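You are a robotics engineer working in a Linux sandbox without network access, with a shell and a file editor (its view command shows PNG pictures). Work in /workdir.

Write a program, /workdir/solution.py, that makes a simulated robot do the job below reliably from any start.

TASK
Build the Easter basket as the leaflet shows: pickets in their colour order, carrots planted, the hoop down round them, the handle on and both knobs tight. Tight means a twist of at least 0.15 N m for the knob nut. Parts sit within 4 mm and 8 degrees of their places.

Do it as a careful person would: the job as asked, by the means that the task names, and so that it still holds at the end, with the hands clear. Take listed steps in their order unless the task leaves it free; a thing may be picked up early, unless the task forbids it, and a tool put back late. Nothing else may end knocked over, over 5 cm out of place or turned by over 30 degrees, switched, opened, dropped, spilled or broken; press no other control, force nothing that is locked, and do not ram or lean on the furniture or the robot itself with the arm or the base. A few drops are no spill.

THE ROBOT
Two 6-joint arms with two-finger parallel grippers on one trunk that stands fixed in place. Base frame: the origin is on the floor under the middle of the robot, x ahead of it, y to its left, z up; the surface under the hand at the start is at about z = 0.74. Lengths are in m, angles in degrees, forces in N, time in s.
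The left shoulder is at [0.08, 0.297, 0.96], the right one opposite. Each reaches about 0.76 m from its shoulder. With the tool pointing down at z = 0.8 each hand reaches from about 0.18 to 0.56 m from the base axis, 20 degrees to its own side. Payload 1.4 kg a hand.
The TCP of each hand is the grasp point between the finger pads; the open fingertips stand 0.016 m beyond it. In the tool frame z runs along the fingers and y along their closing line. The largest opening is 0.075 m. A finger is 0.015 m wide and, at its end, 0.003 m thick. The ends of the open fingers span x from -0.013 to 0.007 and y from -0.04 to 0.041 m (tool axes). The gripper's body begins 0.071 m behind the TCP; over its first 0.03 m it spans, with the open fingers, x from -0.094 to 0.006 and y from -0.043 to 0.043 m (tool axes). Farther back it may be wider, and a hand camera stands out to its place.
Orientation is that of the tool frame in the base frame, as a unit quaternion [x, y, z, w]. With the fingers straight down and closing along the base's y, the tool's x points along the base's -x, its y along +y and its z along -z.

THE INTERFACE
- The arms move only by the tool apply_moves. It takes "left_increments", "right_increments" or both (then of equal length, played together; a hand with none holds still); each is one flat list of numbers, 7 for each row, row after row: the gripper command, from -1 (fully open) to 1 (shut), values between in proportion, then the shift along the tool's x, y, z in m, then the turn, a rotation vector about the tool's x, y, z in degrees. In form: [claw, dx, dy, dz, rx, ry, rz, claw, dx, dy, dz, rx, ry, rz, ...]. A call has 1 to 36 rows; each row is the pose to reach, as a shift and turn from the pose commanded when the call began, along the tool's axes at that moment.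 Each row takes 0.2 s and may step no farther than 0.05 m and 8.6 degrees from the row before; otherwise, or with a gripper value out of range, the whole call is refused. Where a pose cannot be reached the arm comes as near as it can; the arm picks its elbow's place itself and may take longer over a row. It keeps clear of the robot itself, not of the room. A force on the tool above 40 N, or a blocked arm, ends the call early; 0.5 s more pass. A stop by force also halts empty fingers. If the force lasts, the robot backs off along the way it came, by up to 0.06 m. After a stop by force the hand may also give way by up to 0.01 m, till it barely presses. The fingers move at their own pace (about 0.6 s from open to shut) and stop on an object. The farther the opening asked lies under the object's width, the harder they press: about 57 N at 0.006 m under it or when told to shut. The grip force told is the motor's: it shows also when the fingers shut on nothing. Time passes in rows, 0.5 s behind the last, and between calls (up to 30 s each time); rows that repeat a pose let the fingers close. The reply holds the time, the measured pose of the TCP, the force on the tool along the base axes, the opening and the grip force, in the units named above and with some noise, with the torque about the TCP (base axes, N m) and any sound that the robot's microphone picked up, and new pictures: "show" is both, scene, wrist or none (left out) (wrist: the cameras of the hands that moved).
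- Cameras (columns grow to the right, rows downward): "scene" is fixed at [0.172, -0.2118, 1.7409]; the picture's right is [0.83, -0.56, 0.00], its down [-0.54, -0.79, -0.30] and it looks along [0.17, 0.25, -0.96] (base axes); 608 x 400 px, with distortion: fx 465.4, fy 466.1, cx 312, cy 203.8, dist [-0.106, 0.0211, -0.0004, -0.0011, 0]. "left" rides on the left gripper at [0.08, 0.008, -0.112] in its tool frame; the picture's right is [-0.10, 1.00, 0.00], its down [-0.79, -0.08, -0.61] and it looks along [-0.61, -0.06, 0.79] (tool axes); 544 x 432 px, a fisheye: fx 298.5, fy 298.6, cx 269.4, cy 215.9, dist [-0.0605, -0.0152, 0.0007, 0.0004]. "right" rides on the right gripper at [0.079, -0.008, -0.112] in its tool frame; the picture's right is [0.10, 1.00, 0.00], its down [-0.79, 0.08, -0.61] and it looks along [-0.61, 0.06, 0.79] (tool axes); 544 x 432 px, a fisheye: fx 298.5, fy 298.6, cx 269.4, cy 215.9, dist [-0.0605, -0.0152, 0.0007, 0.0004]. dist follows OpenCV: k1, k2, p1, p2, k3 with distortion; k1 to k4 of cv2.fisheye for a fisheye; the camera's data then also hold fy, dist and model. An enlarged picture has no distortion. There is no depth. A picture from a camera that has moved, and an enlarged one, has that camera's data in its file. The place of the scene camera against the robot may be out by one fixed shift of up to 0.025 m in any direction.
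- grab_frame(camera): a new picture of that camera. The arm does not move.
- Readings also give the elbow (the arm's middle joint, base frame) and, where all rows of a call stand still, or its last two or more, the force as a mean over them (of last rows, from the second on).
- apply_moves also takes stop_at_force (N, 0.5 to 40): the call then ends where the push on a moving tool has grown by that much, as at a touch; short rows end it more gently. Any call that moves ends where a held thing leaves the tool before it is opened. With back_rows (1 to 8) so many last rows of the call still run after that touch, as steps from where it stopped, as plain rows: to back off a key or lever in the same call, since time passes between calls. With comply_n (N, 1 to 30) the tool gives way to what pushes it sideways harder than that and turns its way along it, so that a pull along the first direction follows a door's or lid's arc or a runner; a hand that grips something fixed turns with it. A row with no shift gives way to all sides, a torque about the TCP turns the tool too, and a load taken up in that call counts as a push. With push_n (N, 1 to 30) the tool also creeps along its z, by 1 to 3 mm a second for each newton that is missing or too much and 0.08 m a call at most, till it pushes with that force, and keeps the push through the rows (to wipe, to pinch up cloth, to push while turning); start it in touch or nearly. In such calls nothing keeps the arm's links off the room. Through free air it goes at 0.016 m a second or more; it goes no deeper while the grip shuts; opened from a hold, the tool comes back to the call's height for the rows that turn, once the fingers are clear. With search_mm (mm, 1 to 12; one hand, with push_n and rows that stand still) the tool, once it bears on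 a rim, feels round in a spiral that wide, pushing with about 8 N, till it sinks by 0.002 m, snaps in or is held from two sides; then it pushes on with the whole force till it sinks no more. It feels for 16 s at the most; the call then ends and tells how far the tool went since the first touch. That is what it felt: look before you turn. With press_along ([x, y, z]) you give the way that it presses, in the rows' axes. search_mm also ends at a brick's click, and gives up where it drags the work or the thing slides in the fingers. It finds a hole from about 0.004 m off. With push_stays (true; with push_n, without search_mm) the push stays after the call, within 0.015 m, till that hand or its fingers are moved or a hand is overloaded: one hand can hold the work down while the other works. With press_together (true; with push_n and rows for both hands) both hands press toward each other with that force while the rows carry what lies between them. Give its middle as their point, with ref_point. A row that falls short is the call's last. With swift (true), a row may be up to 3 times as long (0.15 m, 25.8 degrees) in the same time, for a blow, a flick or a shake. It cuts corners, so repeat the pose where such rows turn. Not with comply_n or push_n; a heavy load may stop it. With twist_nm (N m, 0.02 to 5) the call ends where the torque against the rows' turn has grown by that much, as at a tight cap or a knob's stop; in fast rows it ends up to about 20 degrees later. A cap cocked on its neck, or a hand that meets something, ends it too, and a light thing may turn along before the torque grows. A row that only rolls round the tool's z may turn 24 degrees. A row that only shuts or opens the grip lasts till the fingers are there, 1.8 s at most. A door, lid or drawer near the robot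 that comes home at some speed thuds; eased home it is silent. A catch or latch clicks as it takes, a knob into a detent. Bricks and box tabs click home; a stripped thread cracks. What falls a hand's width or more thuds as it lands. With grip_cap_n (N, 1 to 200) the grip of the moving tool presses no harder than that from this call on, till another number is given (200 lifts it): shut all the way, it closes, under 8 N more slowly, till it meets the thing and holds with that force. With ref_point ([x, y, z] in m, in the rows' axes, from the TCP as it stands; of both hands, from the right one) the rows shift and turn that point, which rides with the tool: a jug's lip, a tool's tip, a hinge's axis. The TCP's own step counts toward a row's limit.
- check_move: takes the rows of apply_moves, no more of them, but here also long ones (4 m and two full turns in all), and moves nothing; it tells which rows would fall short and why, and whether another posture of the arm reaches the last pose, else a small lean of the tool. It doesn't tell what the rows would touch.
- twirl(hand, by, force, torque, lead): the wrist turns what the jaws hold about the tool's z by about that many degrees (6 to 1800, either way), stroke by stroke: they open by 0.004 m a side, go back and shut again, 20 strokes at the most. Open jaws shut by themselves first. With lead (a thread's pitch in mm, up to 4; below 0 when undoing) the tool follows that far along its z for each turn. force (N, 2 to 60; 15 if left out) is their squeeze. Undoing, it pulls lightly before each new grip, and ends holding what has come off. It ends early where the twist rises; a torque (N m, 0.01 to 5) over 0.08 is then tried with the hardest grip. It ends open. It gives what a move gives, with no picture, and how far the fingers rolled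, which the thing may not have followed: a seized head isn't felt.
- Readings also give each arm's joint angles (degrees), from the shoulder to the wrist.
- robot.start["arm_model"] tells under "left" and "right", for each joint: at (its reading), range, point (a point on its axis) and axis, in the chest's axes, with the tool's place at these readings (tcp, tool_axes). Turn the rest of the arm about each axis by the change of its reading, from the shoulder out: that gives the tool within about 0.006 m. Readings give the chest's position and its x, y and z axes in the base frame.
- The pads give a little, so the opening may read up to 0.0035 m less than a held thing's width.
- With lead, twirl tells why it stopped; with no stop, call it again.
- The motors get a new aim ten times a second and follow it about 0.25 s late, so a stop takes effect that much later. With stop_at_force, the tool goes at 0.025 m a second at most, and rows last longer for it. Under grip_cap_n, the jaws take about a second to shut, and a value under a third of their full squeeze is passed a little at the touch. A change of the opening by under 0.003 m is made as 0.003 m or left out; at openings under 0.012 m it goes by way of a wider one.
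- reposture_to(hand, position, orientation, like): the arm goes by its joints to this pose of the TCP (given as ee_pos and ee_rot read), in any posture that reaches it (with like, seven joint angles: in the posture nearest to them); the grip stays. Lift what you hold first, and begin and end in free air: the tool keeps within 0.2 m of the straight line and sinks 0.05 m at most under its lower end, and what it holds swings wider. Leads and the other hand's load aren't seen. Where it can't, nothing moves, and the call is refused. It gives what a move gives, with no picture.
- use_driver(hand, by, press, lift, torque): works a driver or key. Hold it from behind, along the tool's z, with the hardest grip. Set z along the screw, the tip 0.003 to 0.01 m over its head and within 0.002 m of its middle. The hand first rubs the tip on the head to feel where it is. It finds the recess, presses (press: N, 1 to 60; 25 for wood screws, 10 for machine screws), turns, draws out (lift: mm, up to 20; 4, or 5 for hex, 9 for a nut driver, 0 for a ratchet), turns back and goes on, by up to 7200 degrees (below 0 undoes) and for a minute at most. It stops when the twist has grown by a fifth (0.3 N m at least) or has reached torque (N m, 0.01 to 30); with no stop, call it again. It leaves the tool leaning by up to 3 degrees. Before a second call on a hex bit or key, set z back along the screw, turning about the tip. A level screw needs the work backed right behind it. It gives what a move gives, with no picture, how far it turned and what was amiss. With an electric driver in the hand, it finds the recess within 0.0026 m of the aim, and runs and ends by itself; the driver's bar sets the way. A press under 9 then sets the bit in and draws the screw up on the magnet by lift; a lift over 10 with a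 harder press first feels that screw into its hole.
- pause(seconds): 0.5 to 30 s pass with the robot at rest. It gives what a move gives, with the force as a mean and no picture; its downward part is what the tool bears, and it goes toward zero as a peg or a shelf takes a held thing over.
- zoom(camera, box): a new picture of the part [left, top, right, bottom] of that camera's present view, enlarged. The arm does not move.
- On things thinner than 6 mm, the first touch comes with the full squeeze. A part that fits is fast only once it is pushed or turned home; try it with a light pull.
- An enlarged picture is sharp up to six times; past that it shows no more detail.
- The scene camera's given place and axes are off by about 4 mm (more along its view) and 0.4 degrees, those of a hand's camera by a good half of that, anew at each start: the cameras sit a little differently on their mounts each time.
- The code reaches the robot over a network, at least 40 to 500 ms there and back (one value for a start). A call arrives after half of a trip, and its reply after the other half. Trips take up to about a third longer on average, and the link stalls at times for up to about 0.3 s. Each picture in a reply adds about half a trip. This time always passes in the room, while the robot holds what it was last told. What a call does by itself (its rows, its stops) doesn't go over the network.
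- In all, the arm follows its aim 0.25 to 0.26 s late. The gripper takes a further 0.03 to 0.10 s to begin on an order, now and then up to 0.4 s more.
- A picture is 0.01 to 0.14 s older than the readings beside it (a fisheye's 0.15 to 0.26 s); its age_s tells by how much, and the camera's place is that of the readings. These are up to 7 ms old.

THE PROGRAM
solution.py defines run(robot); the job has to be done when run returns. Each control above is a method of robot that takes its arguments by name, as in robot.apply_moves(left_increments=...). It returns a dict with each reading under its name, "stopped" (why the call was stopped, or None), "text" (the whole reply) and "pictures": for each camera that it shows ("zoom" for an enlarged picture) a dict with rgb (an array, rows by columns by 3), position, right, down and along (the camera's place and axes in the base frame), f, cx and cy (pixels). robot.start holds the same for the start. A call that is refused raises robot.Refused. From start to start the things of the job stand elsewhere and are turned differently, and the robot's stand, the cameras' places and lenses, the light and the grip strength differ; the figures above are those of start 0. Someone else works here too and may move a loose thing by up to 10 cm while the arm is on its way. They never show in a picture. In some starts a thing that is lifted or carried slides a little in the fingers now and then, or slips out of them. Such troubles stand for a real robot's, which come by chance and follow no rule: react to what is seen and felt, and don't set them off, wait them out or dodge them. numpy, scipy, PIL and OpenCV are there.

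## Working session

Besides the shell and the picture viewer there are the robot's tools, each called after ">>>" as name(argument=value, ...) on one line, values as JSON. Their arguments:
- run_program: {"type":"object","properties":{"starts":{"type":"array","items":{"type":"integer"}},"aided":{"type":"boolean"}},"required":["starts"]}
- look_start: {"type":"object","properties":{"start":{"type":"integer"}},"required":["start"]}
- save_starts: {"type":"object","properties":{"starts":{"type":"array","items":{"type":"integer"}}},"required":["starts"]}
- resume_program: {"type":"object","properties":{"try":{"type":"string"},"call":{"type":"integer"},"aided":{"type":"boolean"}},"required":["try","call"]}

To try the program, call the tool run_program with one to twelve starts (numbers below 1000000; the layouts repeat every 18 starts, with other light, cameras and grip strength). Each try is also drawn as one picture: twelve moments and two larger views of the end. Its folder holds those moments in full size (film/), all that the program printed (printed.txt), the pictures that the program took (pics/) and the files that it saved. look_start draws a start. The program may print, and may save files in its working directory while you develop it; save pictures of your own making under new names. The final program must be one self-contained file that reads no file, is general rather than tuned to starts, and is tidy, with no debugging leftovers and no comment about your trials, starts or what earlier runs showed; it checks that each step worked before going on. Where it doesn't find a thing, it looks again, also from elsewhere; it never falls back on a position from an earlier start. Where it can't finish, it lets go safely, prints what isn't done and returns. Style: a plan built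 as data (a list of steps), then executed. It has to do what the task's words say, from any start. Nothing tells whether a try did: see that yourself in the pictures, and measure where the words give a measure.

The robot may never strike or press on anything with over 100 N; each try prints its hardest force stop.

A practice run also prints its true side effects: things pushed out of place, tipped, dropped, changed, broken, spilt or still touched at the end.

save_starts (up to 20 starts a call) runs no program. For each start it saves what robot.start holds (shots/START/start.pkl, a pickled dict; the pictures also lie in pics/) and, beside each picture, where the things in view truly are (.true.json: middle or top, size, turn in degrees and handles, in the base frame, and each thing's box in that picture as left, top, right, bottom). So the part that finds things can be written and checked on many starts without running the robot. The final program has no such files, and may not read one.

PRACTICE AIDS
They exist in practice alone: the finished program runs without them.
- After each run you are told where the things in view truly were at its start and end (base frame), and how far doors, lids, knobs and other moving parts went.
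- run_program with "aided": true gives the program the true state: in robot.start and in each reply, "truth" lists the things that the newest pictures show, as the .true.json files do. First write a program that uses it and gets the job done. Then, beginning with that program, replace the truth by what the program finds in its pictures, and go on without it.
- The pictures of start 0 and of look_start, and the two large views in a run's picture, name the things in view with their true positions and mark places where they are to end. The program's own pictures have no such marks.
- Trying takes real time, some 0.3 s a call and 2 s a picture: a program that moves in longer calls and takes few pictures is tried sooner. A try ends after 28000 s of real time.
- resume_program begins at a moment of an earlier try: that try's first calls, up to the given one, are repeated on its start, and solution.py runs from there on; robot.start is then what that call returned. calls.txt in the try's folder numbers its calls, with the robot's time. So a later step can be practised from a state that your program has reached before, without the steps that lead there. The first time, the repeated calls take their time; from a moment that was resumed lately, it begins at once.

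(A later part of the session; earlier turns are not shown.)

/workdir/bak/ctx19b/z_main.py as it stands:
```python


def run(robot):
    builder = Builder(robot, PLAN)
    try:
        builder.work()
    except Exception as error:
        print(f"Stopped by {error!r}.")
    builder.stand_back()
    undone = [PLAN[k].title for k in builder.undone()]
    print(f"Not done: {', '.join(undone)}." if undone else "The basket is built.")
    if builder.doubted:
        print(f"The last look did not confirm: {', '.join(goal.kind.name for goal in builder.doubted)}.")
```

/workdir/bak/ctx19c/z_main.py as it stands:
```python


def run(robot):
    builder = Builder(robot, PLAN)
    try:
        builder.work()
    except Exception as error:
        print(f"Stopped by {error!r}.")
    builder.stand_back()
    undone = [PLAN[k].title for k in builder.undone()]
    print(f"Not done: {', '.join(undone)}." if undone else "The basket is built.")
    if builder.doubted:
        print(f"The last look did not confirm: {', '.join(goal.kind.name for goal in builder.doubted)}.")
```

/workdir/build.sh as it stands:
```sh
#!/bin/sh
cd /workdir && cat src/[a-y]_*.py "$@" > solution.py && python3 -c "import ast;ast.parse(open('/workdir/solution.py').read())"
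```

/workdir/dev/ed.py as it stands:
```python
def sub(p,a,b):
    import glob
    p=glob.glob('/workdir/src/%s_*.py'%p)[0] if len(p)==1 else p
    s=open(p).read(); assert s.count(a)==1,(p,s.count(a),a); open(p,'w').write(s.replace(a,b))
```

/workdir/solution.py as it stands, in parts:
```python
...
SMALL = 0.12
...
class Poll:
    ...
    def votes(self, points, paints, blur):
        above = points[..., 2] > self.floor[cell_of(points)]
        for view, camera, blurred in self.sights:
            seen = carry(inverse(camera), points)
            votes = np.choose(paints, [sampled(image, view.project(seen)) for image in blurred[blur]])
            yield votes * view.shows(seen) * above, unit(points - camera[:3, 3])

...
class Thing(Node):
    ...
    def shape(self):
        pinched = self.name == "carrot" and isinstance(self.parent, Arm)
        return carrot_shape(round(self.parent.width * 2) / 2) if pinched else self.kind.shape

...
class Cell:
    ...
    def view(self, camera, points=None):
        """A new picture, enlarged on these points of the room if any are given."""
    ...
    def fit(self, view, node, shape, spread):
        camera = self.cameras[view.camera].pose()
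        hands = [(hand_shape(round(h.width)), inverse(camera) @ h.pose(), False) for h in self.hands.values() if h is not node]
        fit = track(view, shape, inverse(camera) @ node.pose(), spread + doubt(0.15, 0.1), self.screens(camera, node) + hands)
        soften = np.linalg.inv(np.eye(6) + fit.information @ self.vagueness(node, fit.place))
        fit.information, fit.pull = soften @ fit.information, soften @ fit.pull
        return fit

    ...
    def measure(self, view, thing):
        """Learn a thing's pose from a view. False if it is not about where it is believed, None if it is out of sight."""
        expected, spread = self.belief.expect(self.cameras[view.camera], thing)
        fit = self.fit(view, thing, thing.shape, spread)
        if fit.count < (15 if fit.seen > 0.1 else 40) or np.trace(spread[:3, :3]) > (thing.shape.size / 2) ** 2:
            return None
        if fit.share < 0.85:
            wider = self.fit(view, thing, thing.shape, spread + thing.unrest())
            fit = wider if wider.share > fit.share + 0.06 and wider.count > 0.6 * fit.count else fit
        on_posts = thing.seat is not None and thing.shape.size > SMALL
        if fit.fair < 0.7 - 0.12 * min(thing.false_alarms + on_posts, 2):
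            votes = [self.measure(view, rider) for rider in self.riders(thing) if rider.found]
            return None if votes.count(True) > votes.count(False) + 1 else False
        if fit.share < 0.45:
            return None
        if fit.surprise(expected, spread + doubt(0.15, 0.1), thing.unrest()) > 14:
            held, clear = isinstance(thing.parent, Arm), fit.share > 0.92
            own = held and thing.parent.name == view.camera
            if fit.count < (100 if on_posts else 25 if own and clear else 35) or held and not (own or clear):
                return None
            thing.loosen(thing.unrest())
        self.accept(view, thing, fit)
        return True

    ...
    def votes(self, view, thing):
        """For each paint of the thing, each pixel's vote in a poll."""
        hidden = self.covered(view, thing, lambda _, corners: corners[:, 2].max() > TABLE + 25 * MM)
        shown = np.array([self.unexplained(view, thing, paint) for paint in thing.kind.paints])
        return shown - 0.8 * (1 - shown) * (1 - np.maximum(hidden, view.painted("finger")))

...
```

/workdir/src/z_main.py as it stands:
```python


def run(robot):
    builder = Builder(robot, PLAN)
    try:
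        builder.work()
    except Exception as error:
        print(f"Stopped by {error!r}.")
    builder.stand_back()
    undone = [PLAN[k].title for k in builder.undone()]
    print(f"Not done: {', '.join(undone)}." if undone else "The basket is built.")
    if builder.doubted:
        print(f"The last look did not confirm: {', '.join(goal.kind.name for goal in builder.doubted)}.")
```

View /workdir/v/a.png

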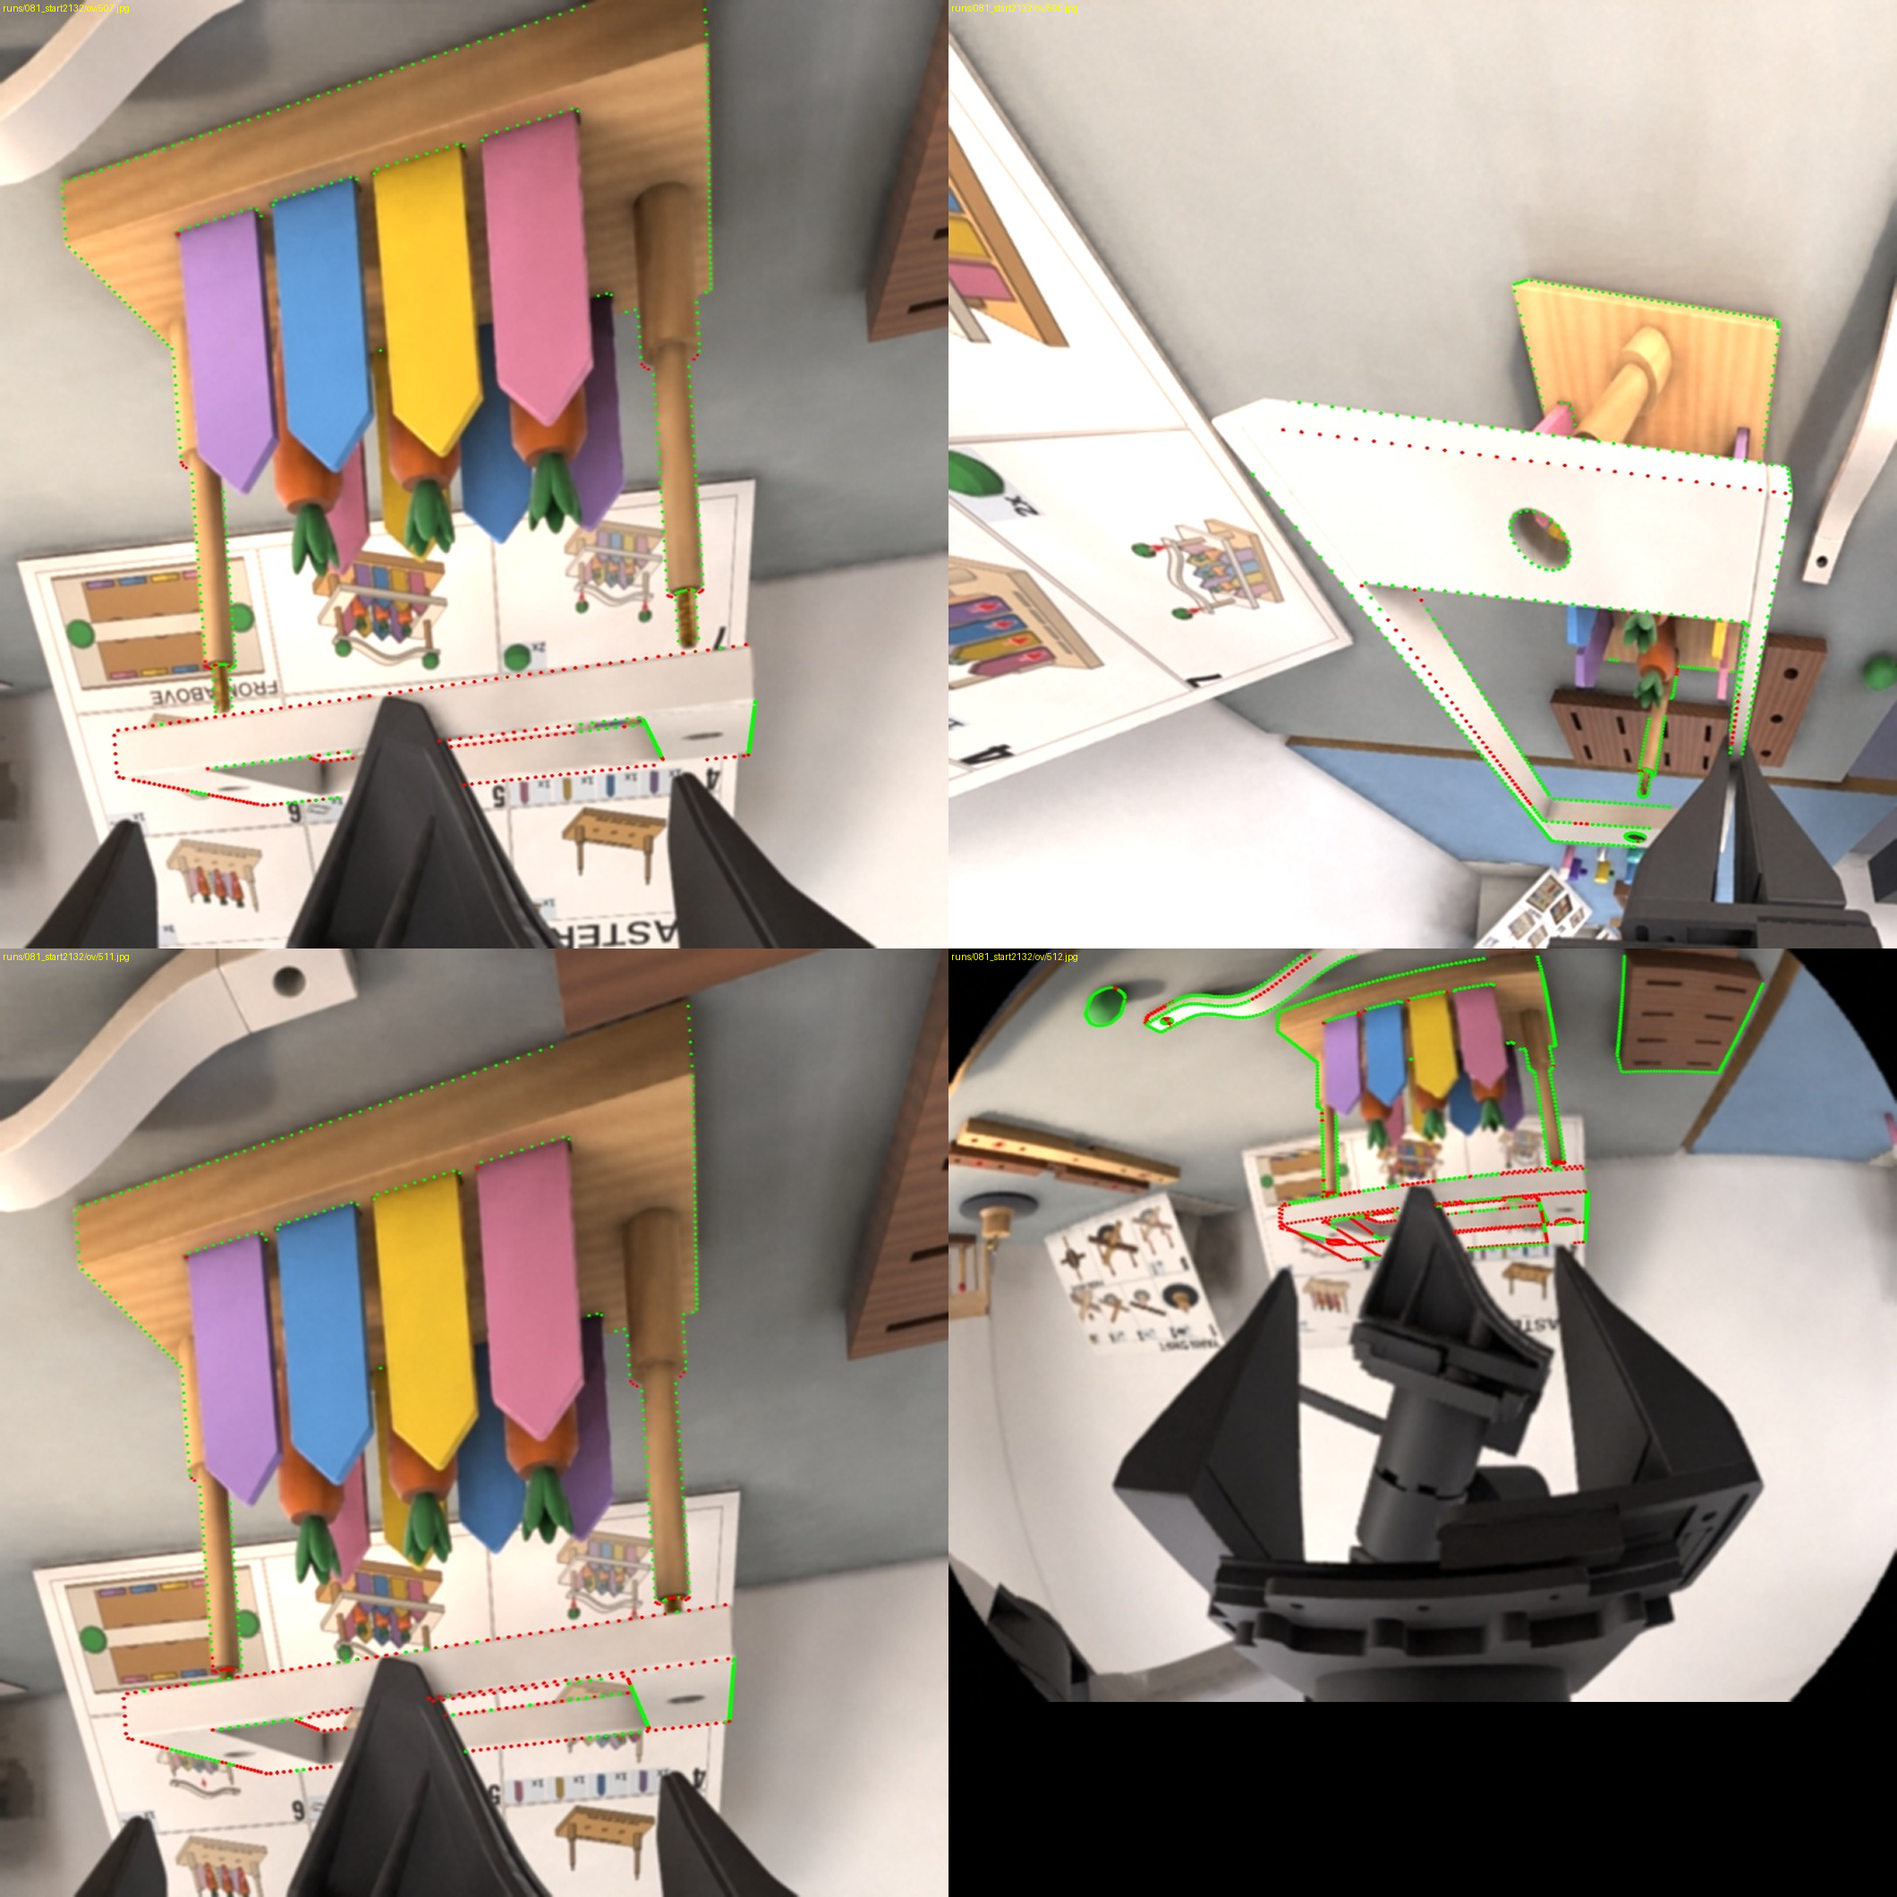

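```bash
cd /workdir && mkdir -p bak/ctx20 && cp src/* bak/ctx20/ && python3 - <<'E'
import sys
sys.path.insert(0,'dev')
from ed import sub
sub('g','''        """Learn a thing's pose from a view. False if it is not about where it is believed, None if it is out of sight."""
''','''        """Learn a thing's pose from a view. False if it is not about where it is believed, None if it is out of sight.

        A large thing in a hand is for that hand's camera to doubt: from the side its edges may fade into the leaflet.
        """
''')
sub('g','''        on_posts = thing.seat is not None and thing.shape.size > SMALL
''','''        held, large = isinstance(thing.parent, Arm), thing.shape.size > SMALL
        own, on_posts = held and thing.parent.name == view.camera, large and thing.seat is not None
''')
sub('g','''            return None if votes.count(True) > votes.count(False) + 1 else False
''','''            return None if large and held and not own or votes.count(True) > votes.count(False) + 1 else False
''')
sub('g','''            held, clear = isinstance(thing.parent, Arm), fit.share > 0.92
            own = held and thing.parent.name == view.camera
''','''            clear = fit.share > 0.92
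''')
E
./build.sh src/z_main.py && wc solution.py && (python3 -m pyflakes solution.py 2>&1 | head); awk 'length>130' solution.py | wc -l; sed -n 1,440p solution.py
```

```text
  2709  17133 142100 solution.py
python3.13: No module named pyflakes
0
import collections
import contextlib
import copy
import functools
import itertools

import cv2
import numpy as np
from scipy.linalg import block_diag
from scipy.optimize import linear_sum_assignment
from scipy.spatial import ConvexHull, cKDTree
from scipy.spatial.transform import Rotation

MM = 1e-3
DEG = np.pi / 180
TABLE = 0.74
WOOD = 6000.0  # N per cubic metre
HANDS = ("left", "right")


# ---------------------------------------------------------------- poses

def pose(rotation=None, position=None):
    out = np.eye(4)
    if rotation is not None:
        out[:3, :3] = rotation
    if position is not None:
        out[:3, 3] = position
    return out


def shift(x=0.0, y=0.0, z=0.0):
    return pose(None, (x, y, z))


def turn(vector):
    return cv2.Rodrigues(np.asarray(vector, float))[0]


def turn_vector(rotation):
    return Rotation.from_matrix(rotation).as_rotvec()


def about(axis, degrees):
    return pose(turn(np.eye(3)["xyz".index(axis)] * degrees * DEG))


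def inverse(a):
    return pose(a[:3, :3].T, -a[:3, :3].T @ a[:3, 3])


def carry(a, points):
    return np.asarray(points) @ a[:3, :3].T + a[:3, 3]


def nudged(a, step):
    """The pose a, shifted by step[:3] and turned by step[3:] in its own axes."""
    return a @ pose(turn(step[3:]), step[:3])


def gap(a, b):
    """The step that nudges a into b."""
    d = inverse(a) @ b
    return np.r_[d[:3, 3], turn_vector(d[:3, :3])]


def blend(a, b, part):
    return nudged(a, gap(a, b) * part)


def lying(x, y, yaw, z=TABLE):
    return shift(x, y, z) @ about("z", yaw)


def spun(a, point, degrees):
    """The pose a, turned clockwise about the upright through a point."""
    return shift(*point) @ about("z", -degrees) @ shift(*-point) @ a


def yaw_of(a):
    return np.arctan2(a[1, 0], a[0, 0]) / DEG


def lean_of(a):
    return np.arccos(np.clip(a[2, 2], -1, 1)) / DEG


def wrapped(degrees, period=360):
    return (degrees + period / 2) % period - period / 2


def unit(v):
    return v / (np.linalg.norm(v, axis=-1, keepdims=True) + 1e-12)


# ---------------------------------------------------------------- shapes

def block(x, y, z):
    return np.array(list(itertools.product(x, y, z)), float)


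def ring(radius, z, x=0.0, y=0.0, n=24):
    a = np.arange(n) * 2 * np.pi / n
    return np.c_[x + radius * np.cos(a), y + radius * np.sin(a), np.full(n, float(z))]


def lathe(profile, x=0.0, y=0.0, n=24):
    return np.vstack([ring(r, z, x, y, n) for r, z in profile])


def extruded(outline, y0, y1):
    return np.array([(x, y, z) for x, z in outline for y in (y0, y1)], float)


def rectangle(x, y, z, length, width):
    corners = ((-1, -1), (1, -1), (1, 1), (-1, 1))
    return np.array([(x + i * length / 2, y + j * width / 2, z) for i, j in corners])


class Solid:
    """A convex piece of one paint, from its corners in mm."""

    def __init__(self, paint, corners):
        self.paint = paint
        hull = ConvexHull(corners * MM)
        self.corners, self.weight = hull.points[hull.vertices], hull.volume * WOOD
        self.planes = np.unique(hull.equations.round(6), axis=0)
        self.middle = (self.corners.min(0) + self.corners.max(0)) / 2
        self.radius = np.linalg.norm(self.corners - self.middle, axis=1).max()
        self.faces, self.edges = hull.points[hull.simplices], []
        normals = hull.equations[:, :3]
        for i, (face, others) in enumerate(zip(hull.simplices, hull.neighbors)):
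            for k, j in enumerate(others):
                if i < j and normals[i] @ normals[j] < 0.99999:
                    self.edges.append((*hull.points[np.delete(face, k)], normals[i], normals[j]))

    def distance(self, points):
        return (points @ self.planes[:, :3].T + self.planes[:, 3]).max(-1)

    def crossing(self, eye, rays, grown):
        """Where the lines eye + t * rays enter and leave the solid, grown by that much."""
        rate = rays @ self.planes[:, :3].T
        t = (grown - self.planes[:, :3] @ eye - self.planes[:, 3]) / np.where(abs(rate) < 1e-9, 1e-9, rate)
        return np.where(rate < 0, t, -np.inf).max(1), np.where(rate >= 0, t, np.inf).min(1)


class Shape:
    """A rigid thing: convex solids, and the rims of upright holes (corners in mm, anticlockwise).

    Its girth is known to within `give`. Glossy faces lose their colour at a grazing sight.
    """

    def __init__(self, solids, holes=(), spacing=3 * MM, grain=4 * MM, give=0.1 * MM, glossy=False):
        self.solids, self.grain, self.grazing = solids, grain, 0.17 * glossy
        rows = []
        for solid in solids:
            for a, b, *faces in solid.edges:
                lower, upper = sorted(faces, key=lambda normal: normal[2])
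                crease = solid.paint == "white" and upper[2] > 0.5 and lower[2] < 0.3
                rows += [(p, unit(b - a), upper, lower, solid, crease) for p in self._along(a, b, spacing)]
        outside = len(rows)
        for solid, rim in holes:
            for a, b in zip(rim * MM, np.roll(rim, -1, 0) * MM):
                wall = np.cross((0, 0, 1), unit(b - a))
                rows += [(p, unit(b - a), (0, 0, 1), wall, solid, True) for p in self._along(a, b, spacing)]
        self.point, self.tangent, self.face, self.other = (np.array([r[k] for r in rows], float) for k in range(4))
        self.owner = np.array([solids.index(r[4]) for r in rows])
        self.rim, self.hole = np.array([r[5] for r in rows]), np.arange(len(rows)) >= outside
        self.paint = np.array([r[4].paint for r in rows])
        self.exposed = np.ones(len(rows), bool)
        for k, solid in enumerate(solids):
            self.exposed &= (self.owner == k) | (solid.distance(self.point) > 0.2 * MM)
        self.corners = np.vstack([s.corners for s in solids])
        self.middle = (self.corners.min(0) + self.corners.max(0)) / 2
        self.size = np.linalg.norm(np.ptp(self.corners, axis=0))
        self.swelling = 1 + np.array([1, 1, 0]) * give / abs(self.corners).max(0)

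    @staticmethod
    def _along(a, b, spacing):
        n = max(1, round(np.linalg.norm(b - a) / spacing))
        return a + np.outer((np.arange(n) + 0.5) / n, b - a)

    def skin(self):
        """Points all over the surface, about a grain apart."""
        points = [self.corners]
        for a, b, c in (face for solid in self.solids for face in solid.faces):
            n = int(max(np.linalg.norm(b - a), np.linalg.norm(c - a)) / self.grain) + 1
            u, v = np.nonzero(np.add.outer(np.arange(n + 1), np.arange(n + 1)) <= n)
            points.append(a + np.outer(u, b - a) / n + np.outer(v, c - a) / n)
        points = np.vstack(points)
        return points[np.unique(np.floor(points / self.grain), axis=0, return_index=True)[1]]

    def outline(self, eye):
        """The edge samples that can show against something else, as seen from eye."""
        sight = unit(eye - self.point)
        a, b = (self.face * sight).sum(1), (self.other * sight).sum(1)
        border = (a * b < 0) & ~self.hole & (np.maximum(a, b) > self.grazing)
        index = np.flatnonzero(self.exposed & (border | (self.rim & (a > 0.2))))
        outward = self.other[index] + self.face[index] * ~(self.rim & (a > 0))[index, None]
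        across = unit(np.cross(self.tangent[index], sight[index]))
        return index, across * np.sign((across * outward).sum(1))[:, None]


class Body:
    """Shapes that move together, each at its place in the body's axes."""

    def __init__(self, parts):
        planes = [s.planes @ inverse(at) for shape, at in parts for s in shape.solids]
        self.planes = np.vstack(planes).astype(np.float32)
        self.first = np.cumsum([0] + [len(p) for p in planes[:-1]])
        self.corners = np.vstack([carry(at, shape.corners) for shape, at in parts])
        self.low, self.high = self.corners.min(0), self.corners.max(0)

    def clearance(self, at, cloud, enough=30 * MM, floor=TABLE):
        """How far the body at that pose stays from the cloud's points and the table."""
        lowest = (self.corners @ at[2, :3]).min() + at[2, 3]
        points = carry(inverse(at), cloud[cloud[:, 2] > lowest - enough])
        points = points[((points > self.low - enough) & (points < self.high + enough)).all(1)]
        distances = self.planes[:, :3] @ points.T.astype(np.float32) + self.planes[:, 3:]
        return min(np.maximum.reduceat(distances, self.first).min(initial=enough), lowest - floor)


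# ---------------------------------------------------------------- the kit (mm)

PLATE, HOLE_DEPTH = 18.0, 12.0
POST_X, SHOULDER, POST_TOP, STUD_TOP = 78.0, 64.0, 135.0, 152.0
ROW_Y, SLOT_X, HOLE_X = 43.0, (-46.5, -15.5, 15.5, 46.5), (-40.0, 0.0, 40.0)
PICKET_LENGTH, HANDLE_FOOT, PITCH = 91.0, 8.0, 1.0
SMALL = 0.12
COLOURS = ("pink", "yellow", "blue", "lilac")
DOWN = pose(np.diag([-1.0, 1.0, -1.0]))
BALL = unit(block((-1, 0, 1), (-1, 0, 1), (-1, 0, 1)))


def at_mm(x=0.0, y=0.0, z=0.0):
    return shift(x * MM, y * MM, z * MM)


RACK_SLOTS = [at_mm(x, y, 6) @ about("z", 90) for x in (-66, -22, 22, 66) for y in (-26, 26)]
RACK_HOLES = [at_mm(x, 0, 6) for x in (-56, 0, 56)]


def base_shape():
    plate = Solid("wood", block((-92, 92), (-54, 54), (0, PLATE)))
    solids = [plate]
    for x in (-POST_X, POST_X):
        solids += [Solid("wood", lathe(((8.5, PLATE), (8.5, SHOULDER)), x)),
                   Solid("wood", lathe(((5.15, SHOULDER), (5.15, POST_TOP - 0.4)), x)),
                   Solid("brass", lathe(((2.9, POST_TOP), (2.9, STUD_TOP - 1.5), (1.8, STUD_TOP)), x))]
    holes = [(plate, rectangle(x, y, PLATE, 25.8, 5.7)) for x in SLOT_X for y in (-ROW_Y, ROW_Y)]
    return Shape(solids, holes + [(plate, ring(6, PLATE, x, n=16)) for x in HOLE_X])


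def picket_shape(colour):
    outline = ((-12.5, 0), (12.5, 0), (12.5, 77.3), (0, PICKET_LENGTH), (-12.5, 77.3))
    return Shape([Solid(colour, extruded(outline, -2.5, 2.5))], spacing=1.5 * MM, glossy=True)


def hoop_shape():
    ends = [Solid("white", block((s * 64.2, s * 92), (-47, 47), (0, 14))) for s in (-1, 1)]
    rails = [Solid("white", block((-92, 92), (s * 47, s * 51.5), (0, 14))) for s in (-1, 1)]
    return Shape(ends + rails, [(end, ring(5.9, 14, s * POST_X)) for end, s in zip(ends, (-1, 1))])


def handle_shape():
    ends = [Solid("white", block((s * 64, s * 92), (-9, 9), (0, HANDLE_FOOT))) for s in (-1, 1)]
    xs = np.linspace(-64, 64, 17)
    zs = 26 * np.cos(xs / 64 * np.pi / 2) ** 2
    arch = [Solid("white", extruded(((a, c), (b, d), (a, c + HANDLE_FOOT), (b, d + HANDLE_FOOT)), -9, 9))
            for a, b, c, d in zip(xs, xs[1:], zs, zs[1:])]
    return Shape(ends + arch, [(end, ring(3.65, HANDLE_FOOT, s * POST_X)) for end, s in zip(ends, (-1, 1))])


def nut_shape():
    profile = ((9.3, 0), (13.5, 4.6), (13.5, 15.7), (9.75, 21), (4, 23))
    return Shape([Solid("green", lathe(profile, n=32))], spacing=1.5 * MM)


@functools.lru_cache(maxsize=None)
def carrot_shape(opening=None):
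    """The felt carrot; fingers at that opening (mm) flatten it along its y."""
    flat = (1, np.clip((opening + 1.7) / 24, 0.4, 1) if opening else 1, 1)
    root = Solid("carrot", lathe(((4.85, 12), (7.35, 26), (9.2, 38), (11.5, 63), (11.5, 74.3), (8.6, 80.5))) * flat)
    peg = Solid("carrot", lathe(((4.85, 0), (4.85, 12))) * flat)
    leaves = Solid("green", lathe(((4.2, 80.5), (10.5, 95), (10.5, 103)), n=10) * flat)
    shape = Shape([root, peg, leaves], [(root, ring(4.7, 80.5) * flat)], spacing=2 * MM, give=(0.7 if opening else 0.25) * MM)
    shape.exposed &= shape.paint == "carrot"
    return shape


def rack_shape(length, width):
    return Shape([Solid("rack", block((-length / 2, length / 2), (-width / 2, width / 2), (0, 18.7)))])


def trunk_shape():
    """The robot's own body with a margin round it, in the base frame."""
    shoulders = [lathe(((70, 885), (70, 1070)), 60, y, n=12) for y in (-300, 300)]
    solids = [block((120, 171), (-480, 480), (782, 876)), lathe(((60, 885), (60, 1200)), n=8), *shoulders]
    return Shape([Solid("trunk", corners) for corners in solids], spacing=1.0, grain=11 * MM)


def backdrop_shape():
    """The room that the leaning leaflet may take up behind the kit."""
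    return Shape([Solid("leaflet", extruded(((0, 0), (150, 260), (152, 259), (2, 0)), -450, 450))], spacing=1.0, grain=14 * MM)


@functools.lru_cache(maxsize=None)
def hand_shape(opening):
    """The fingers at an opening in mm, the gripper's body, the wrist and the camera, in tool axes."""
    knee, waist, root = ((-21, -4, 0, 5), (6, -10.5, 0, 7.5)), (-48, -28, 2.7, 14), (-48, -60, 4, 24)
    pieces = (((-3, 16, 0, 2.8), (6, 16, 0, 2.8), *knee),
              (*knee, waist, root, (6, -50, 3, 24), (6, -60, 4, 24)),
              (waist, root, (-72, -42, 3, 20), (-96, -47, 4, 24), (-96, -60, 4, 24)))
    corners = [np.array([(x, side * (opening / 2 + y), z) for x, z, *ys in piece for y in ys])
               for side in (-1, 1) for piece in pieces]
    wide = max(opening / 2 + 24, 37)
    corners += [block((-96, 6), (-wide, wide), (-71, -60)), block((-94, 6), (-43, 43), (-101, -71)),
                lathe(((38, -205), (38, -101)), -44, n=8), block((-10, 70), (-12, 12), (-140, -112)),
                block((68, 104), (-24, 24), (-140, -114))]
    shape = Shape([Solid("finger", c) for c in corners], spacing=2.5 * MM, grain=9 * MM)
    shape.exposed &= (shape.point[:, 2] > -36 * MM) & (shape.point[:, 0] > -45 * MM)
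    return shape


@functools.lru_cache(maxsize=None)
def berth_shape(opening):
    """The hand with a margin round it."""
    solids = [(solid.corners[:, None] / MM + 42 * BALL).reshape(-1, 3) for solid in hand_shape(opening).solids]
    return Shape([Solid("finger", corners) for corners in solids], spacing=1.0, grain=14 * MM)


def grasp_frame(yaw=0.0, tilt=0.0, roll=0.0):
    """Fingers down, the camera looking toward `yaw`, the tips then swung aside by `roll` and forward by `tilt`."""
    return about("z", yaw) @ about("x", roll) @ about("y", -tilt) @ DOWN


class Grasp:
    """A way to hold a thing: the fingertips reach `past` mm beyond `point`, where it is `width` mm thick.

    In a rough grasp the thing sits less surely.
    """

    def __init__(self, point, frame, past, width, cost=0.0, squash=0.0, spare=14.0, approach=35.0, rough=False):
        self.at = at_mm(*point) @ frame @ at_mm(z=past - 16)
        self.width, self.cost, self.rough = width - squash, cost, rough
        self.wobble = (4, 3, 2) if rough else (1.7 if squash else 0.3, 1.5, 0.4)
        self.open, self.shut, self.approach = width + spare, self.width - 3 if squash else 0, approach
        self.slack = width + 1.5 if squash else 0
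        self.holding = self.width - 3.5, width + 3 + 4 * rough


class Kind:
    """A sort of thing: its shape, the turns that leave it the same, how it comes to lie and how it is held."""

    def __init__(self, name, shape, turns, rests=(), grasps=()):
        self.name, self.shape, self.grasps = name, shape, list(grasps)
        self.paints = list(dict.fromkeys(solid.paint for solid in shape.solids))
        self.paint = self.paints[0]
        self.variants = np.array([about("z", a) for a in np.arange(turns) * 360 / turns])
        self.round = turns > 2
        self.rests = [self.grounded(rest) for rest in (np.eye(4), *rests)]
        for grasp in self.grasps:
            x, y, z = carry(inverse(grasp.at), shape.skin).T / MM
            grasp.approach = max(grasp.approach, 30 - z[(abs(x + 3) < 12) & (abs(y) < 20)].min())

    def grounded(self, rest):
        """Turned like that, with its middle over the origin and its lowest point at height 0."""
        x, y, _ = carry(rest, self.shape.middle)
        return shift(-x, -y, -carry(rest, self.shape.corners)[:, 2].min()) @ rest

    def laid_down(self, at):
        """The way of lying on the table that comes nearest to a pose."""
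        x, y, _ = carry(at, self.shape.middle)
        ways = [rest @ variant for rest in self.rests for variant in self.variants]
        turns = [at[:2, :3] @ way[:2, :3].T for way in ways]
        ways = [lying(x, y, np.arctan2(t[1, 0] - t[0, 1], np.trace(t)) / DEG) @ way for t, way in zip(turns, ways)]
        return max(ways, key=lambda way: (way * at)[:3, :3].sum())


CARROT_TOP_GRASPS = [Grasp((0, 0, z), grasp_frame(0, t), 4, 22.5, abs(t - 10) / 40 + (z - 72) / 6, squash=1, spare=8, approach=50)
                     for z in (72, 77) for t in range(-30, 60, 10)]


def handle_grasps():
    """From above, a little from the side, and by the flat faces."""
    by_edges = [Grasp((0, 0, 30), grasp_frame(0, t, roll), 8, 18, t / 20 + abs(roll) / 8, rough=roll != 0)
                for roll in (-20, 0, 20) for t in range(0, 50, 10 if roll else 5)]
    return by_edges + [Grasp((0, 0, 30), grasp_frame(0, t, roll), 13, 8, 3 + abs(t) / 30, rough=True)
                       for roll in (-90, 90) for t in range(-15, 50, 15)]


def handle_hooks(end, side):
    """The shut fingers, reaching over the foot at that end of the handle to behind that side of it."""
    return [Grasp((end * POST_X, side * (14.5 + roll / 6), 4), about("x", side * roll) @ grasp_frame(yaw, t), 0, 0,
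                  roll / 30 + t / 30, spare=0) for roll in (30, 40, 50) for yaw in (0, 180) for t in (0, 10, 20, 30)]


def kinds():
    tilts = range(0, 50, 5)
    by_faces = [Grasp((0, 0, 77), grasp_frame(0, t), 10, 5, abs(t - 8) / 25) for t in range(-15, 50, 5)]
    by_faces += [Grasp((x, 0, 72), grasp_frame(0, t), 8, 5, 3, rough=True) for x in (-7, 7) for t in range(-15, 50, 15)]
    by_edges = [Grasp((0, 0, 60), grasp_frame(90, t), 8, 25, abs(t - 10) / 30, rough=True) for t in tilts]
    by_edges += [Grasp((0, 0, z), grasp_frame(90, t), past, 25, 2 + abs(z - 60) / 40, spare=spare, rough=True)
                 for z, spare in ((60, 14), (40, 10), (15, 10), (70, 8))
                 for t, past in ((-125, -2), (-90, 1.5), (-55, -2), (-45, -3.5), (65, 0.5), (90, 1.5), (115, 0.5))]
    made = [Kind(colour + " picket", picket_shape(colour), 2, [about("x", 90)], by_faces + by_edges) for colour in COLOURS]
    nut_grasps = [Grasp((0, 0, 10), grasp_frame(0, t), 6.5 - t / 15, 27, abs(t - 5) / 20) for t in range(-45, 60, 5)]
    nut_grasps += [Grasp((0, 0, 10), grasp_frame(0, t), 3, 27, 4, rough=True) for t in (-125, -90, 90, 145)]
    made += [
        Kind("carrot", carrot_shape(), 24, [about("x", 83)],
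             [Grasp((0, 0, 68), grasp_frame(0, t), 6, 22.5, abs(t - 10) / 40, squash=9, spare=9.5) for t in range(-50, 75, 10)]),
        Kind("hoop", hoop_shape(), 2, [],
             [Grasp((0, 49.25, 7), grasp_frame(yaw, t), 4 - t / 12, 4.5, t / 20) for yaw in (0, 180) for t in tilts]),
        Kind("handle", handle_shape(), 2, [about("x", 90)], handle_grasps()),
        Kind("knob nut", nut_shape(), 24, [about("x", 90), about("x", 180)], nut_grasps),
        Kind("base", base_shape(), 2, [],
             [Grasp((x, 0, 118), grasp_frame(side + askew, t), 10, 10.4, t / 30 + abs(askew) / 60, rough=abs(askew) > 30)
              for x in (-POST_X, POST_X) for side in (90, 270) for askew in range(-90, 90, 15) for t in range(0, 60, 10)]),
        Kind("picket rack", rack_shape(170, 100), 2),
        Kind("carrot rack", rack_shape(160, 48), 2),
        Kind("trunk", trunk_shape(), 1),
        Kind("backdrop", backdrop_shape(), 1)]
    return {kind.name: kind for kind in made}


# ---------------------------------------------------------------- pictures

# A paint is a stretch in (log red/green, log blue/green) against the table's, its spread, and a range of log brightness.
PAINTS = {
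    "wood": ((0.21, -0.28), (0.30, -0.42), 0.04, (-0.6, 1.1)),
    "brass": ((0.16, -0.35), (0.28, -0.80), 0.07, (-0.9, 1.2)),
    "rack": ((0.22, -0.06), (0.40, -0.30), 0.04, (-1.4, 0.2)),
    "carrot": ((0.44, -0.16), (0.72, -0.70), 0.06, (-1.2, 0.9)),
    "green": ((-0.35, -0.40), (-0.62, -0.55), 0.13, (-1.4, 0.8)),
    "blue": ((-0.32, 0.26), (-0.48, 0.42), 0.09, (-0.9, 1.0)),
    "yellow": ((0.14, -0.75), (0.26, -1.35), 0.08, (-0.9, 1.0)),
    "pink": ((0.40, 0.22), (0.53, 0.12), 0.065, (-0.9, 1.0)),
    "lilac": ((0.20, 0.42), (0.29, 0.31), 0.06, (-0.9, 1.0)),
    "white": ((0.01, 0.01), (0.09, -0.08), 0.035, (-0.2, 2.0)),
```

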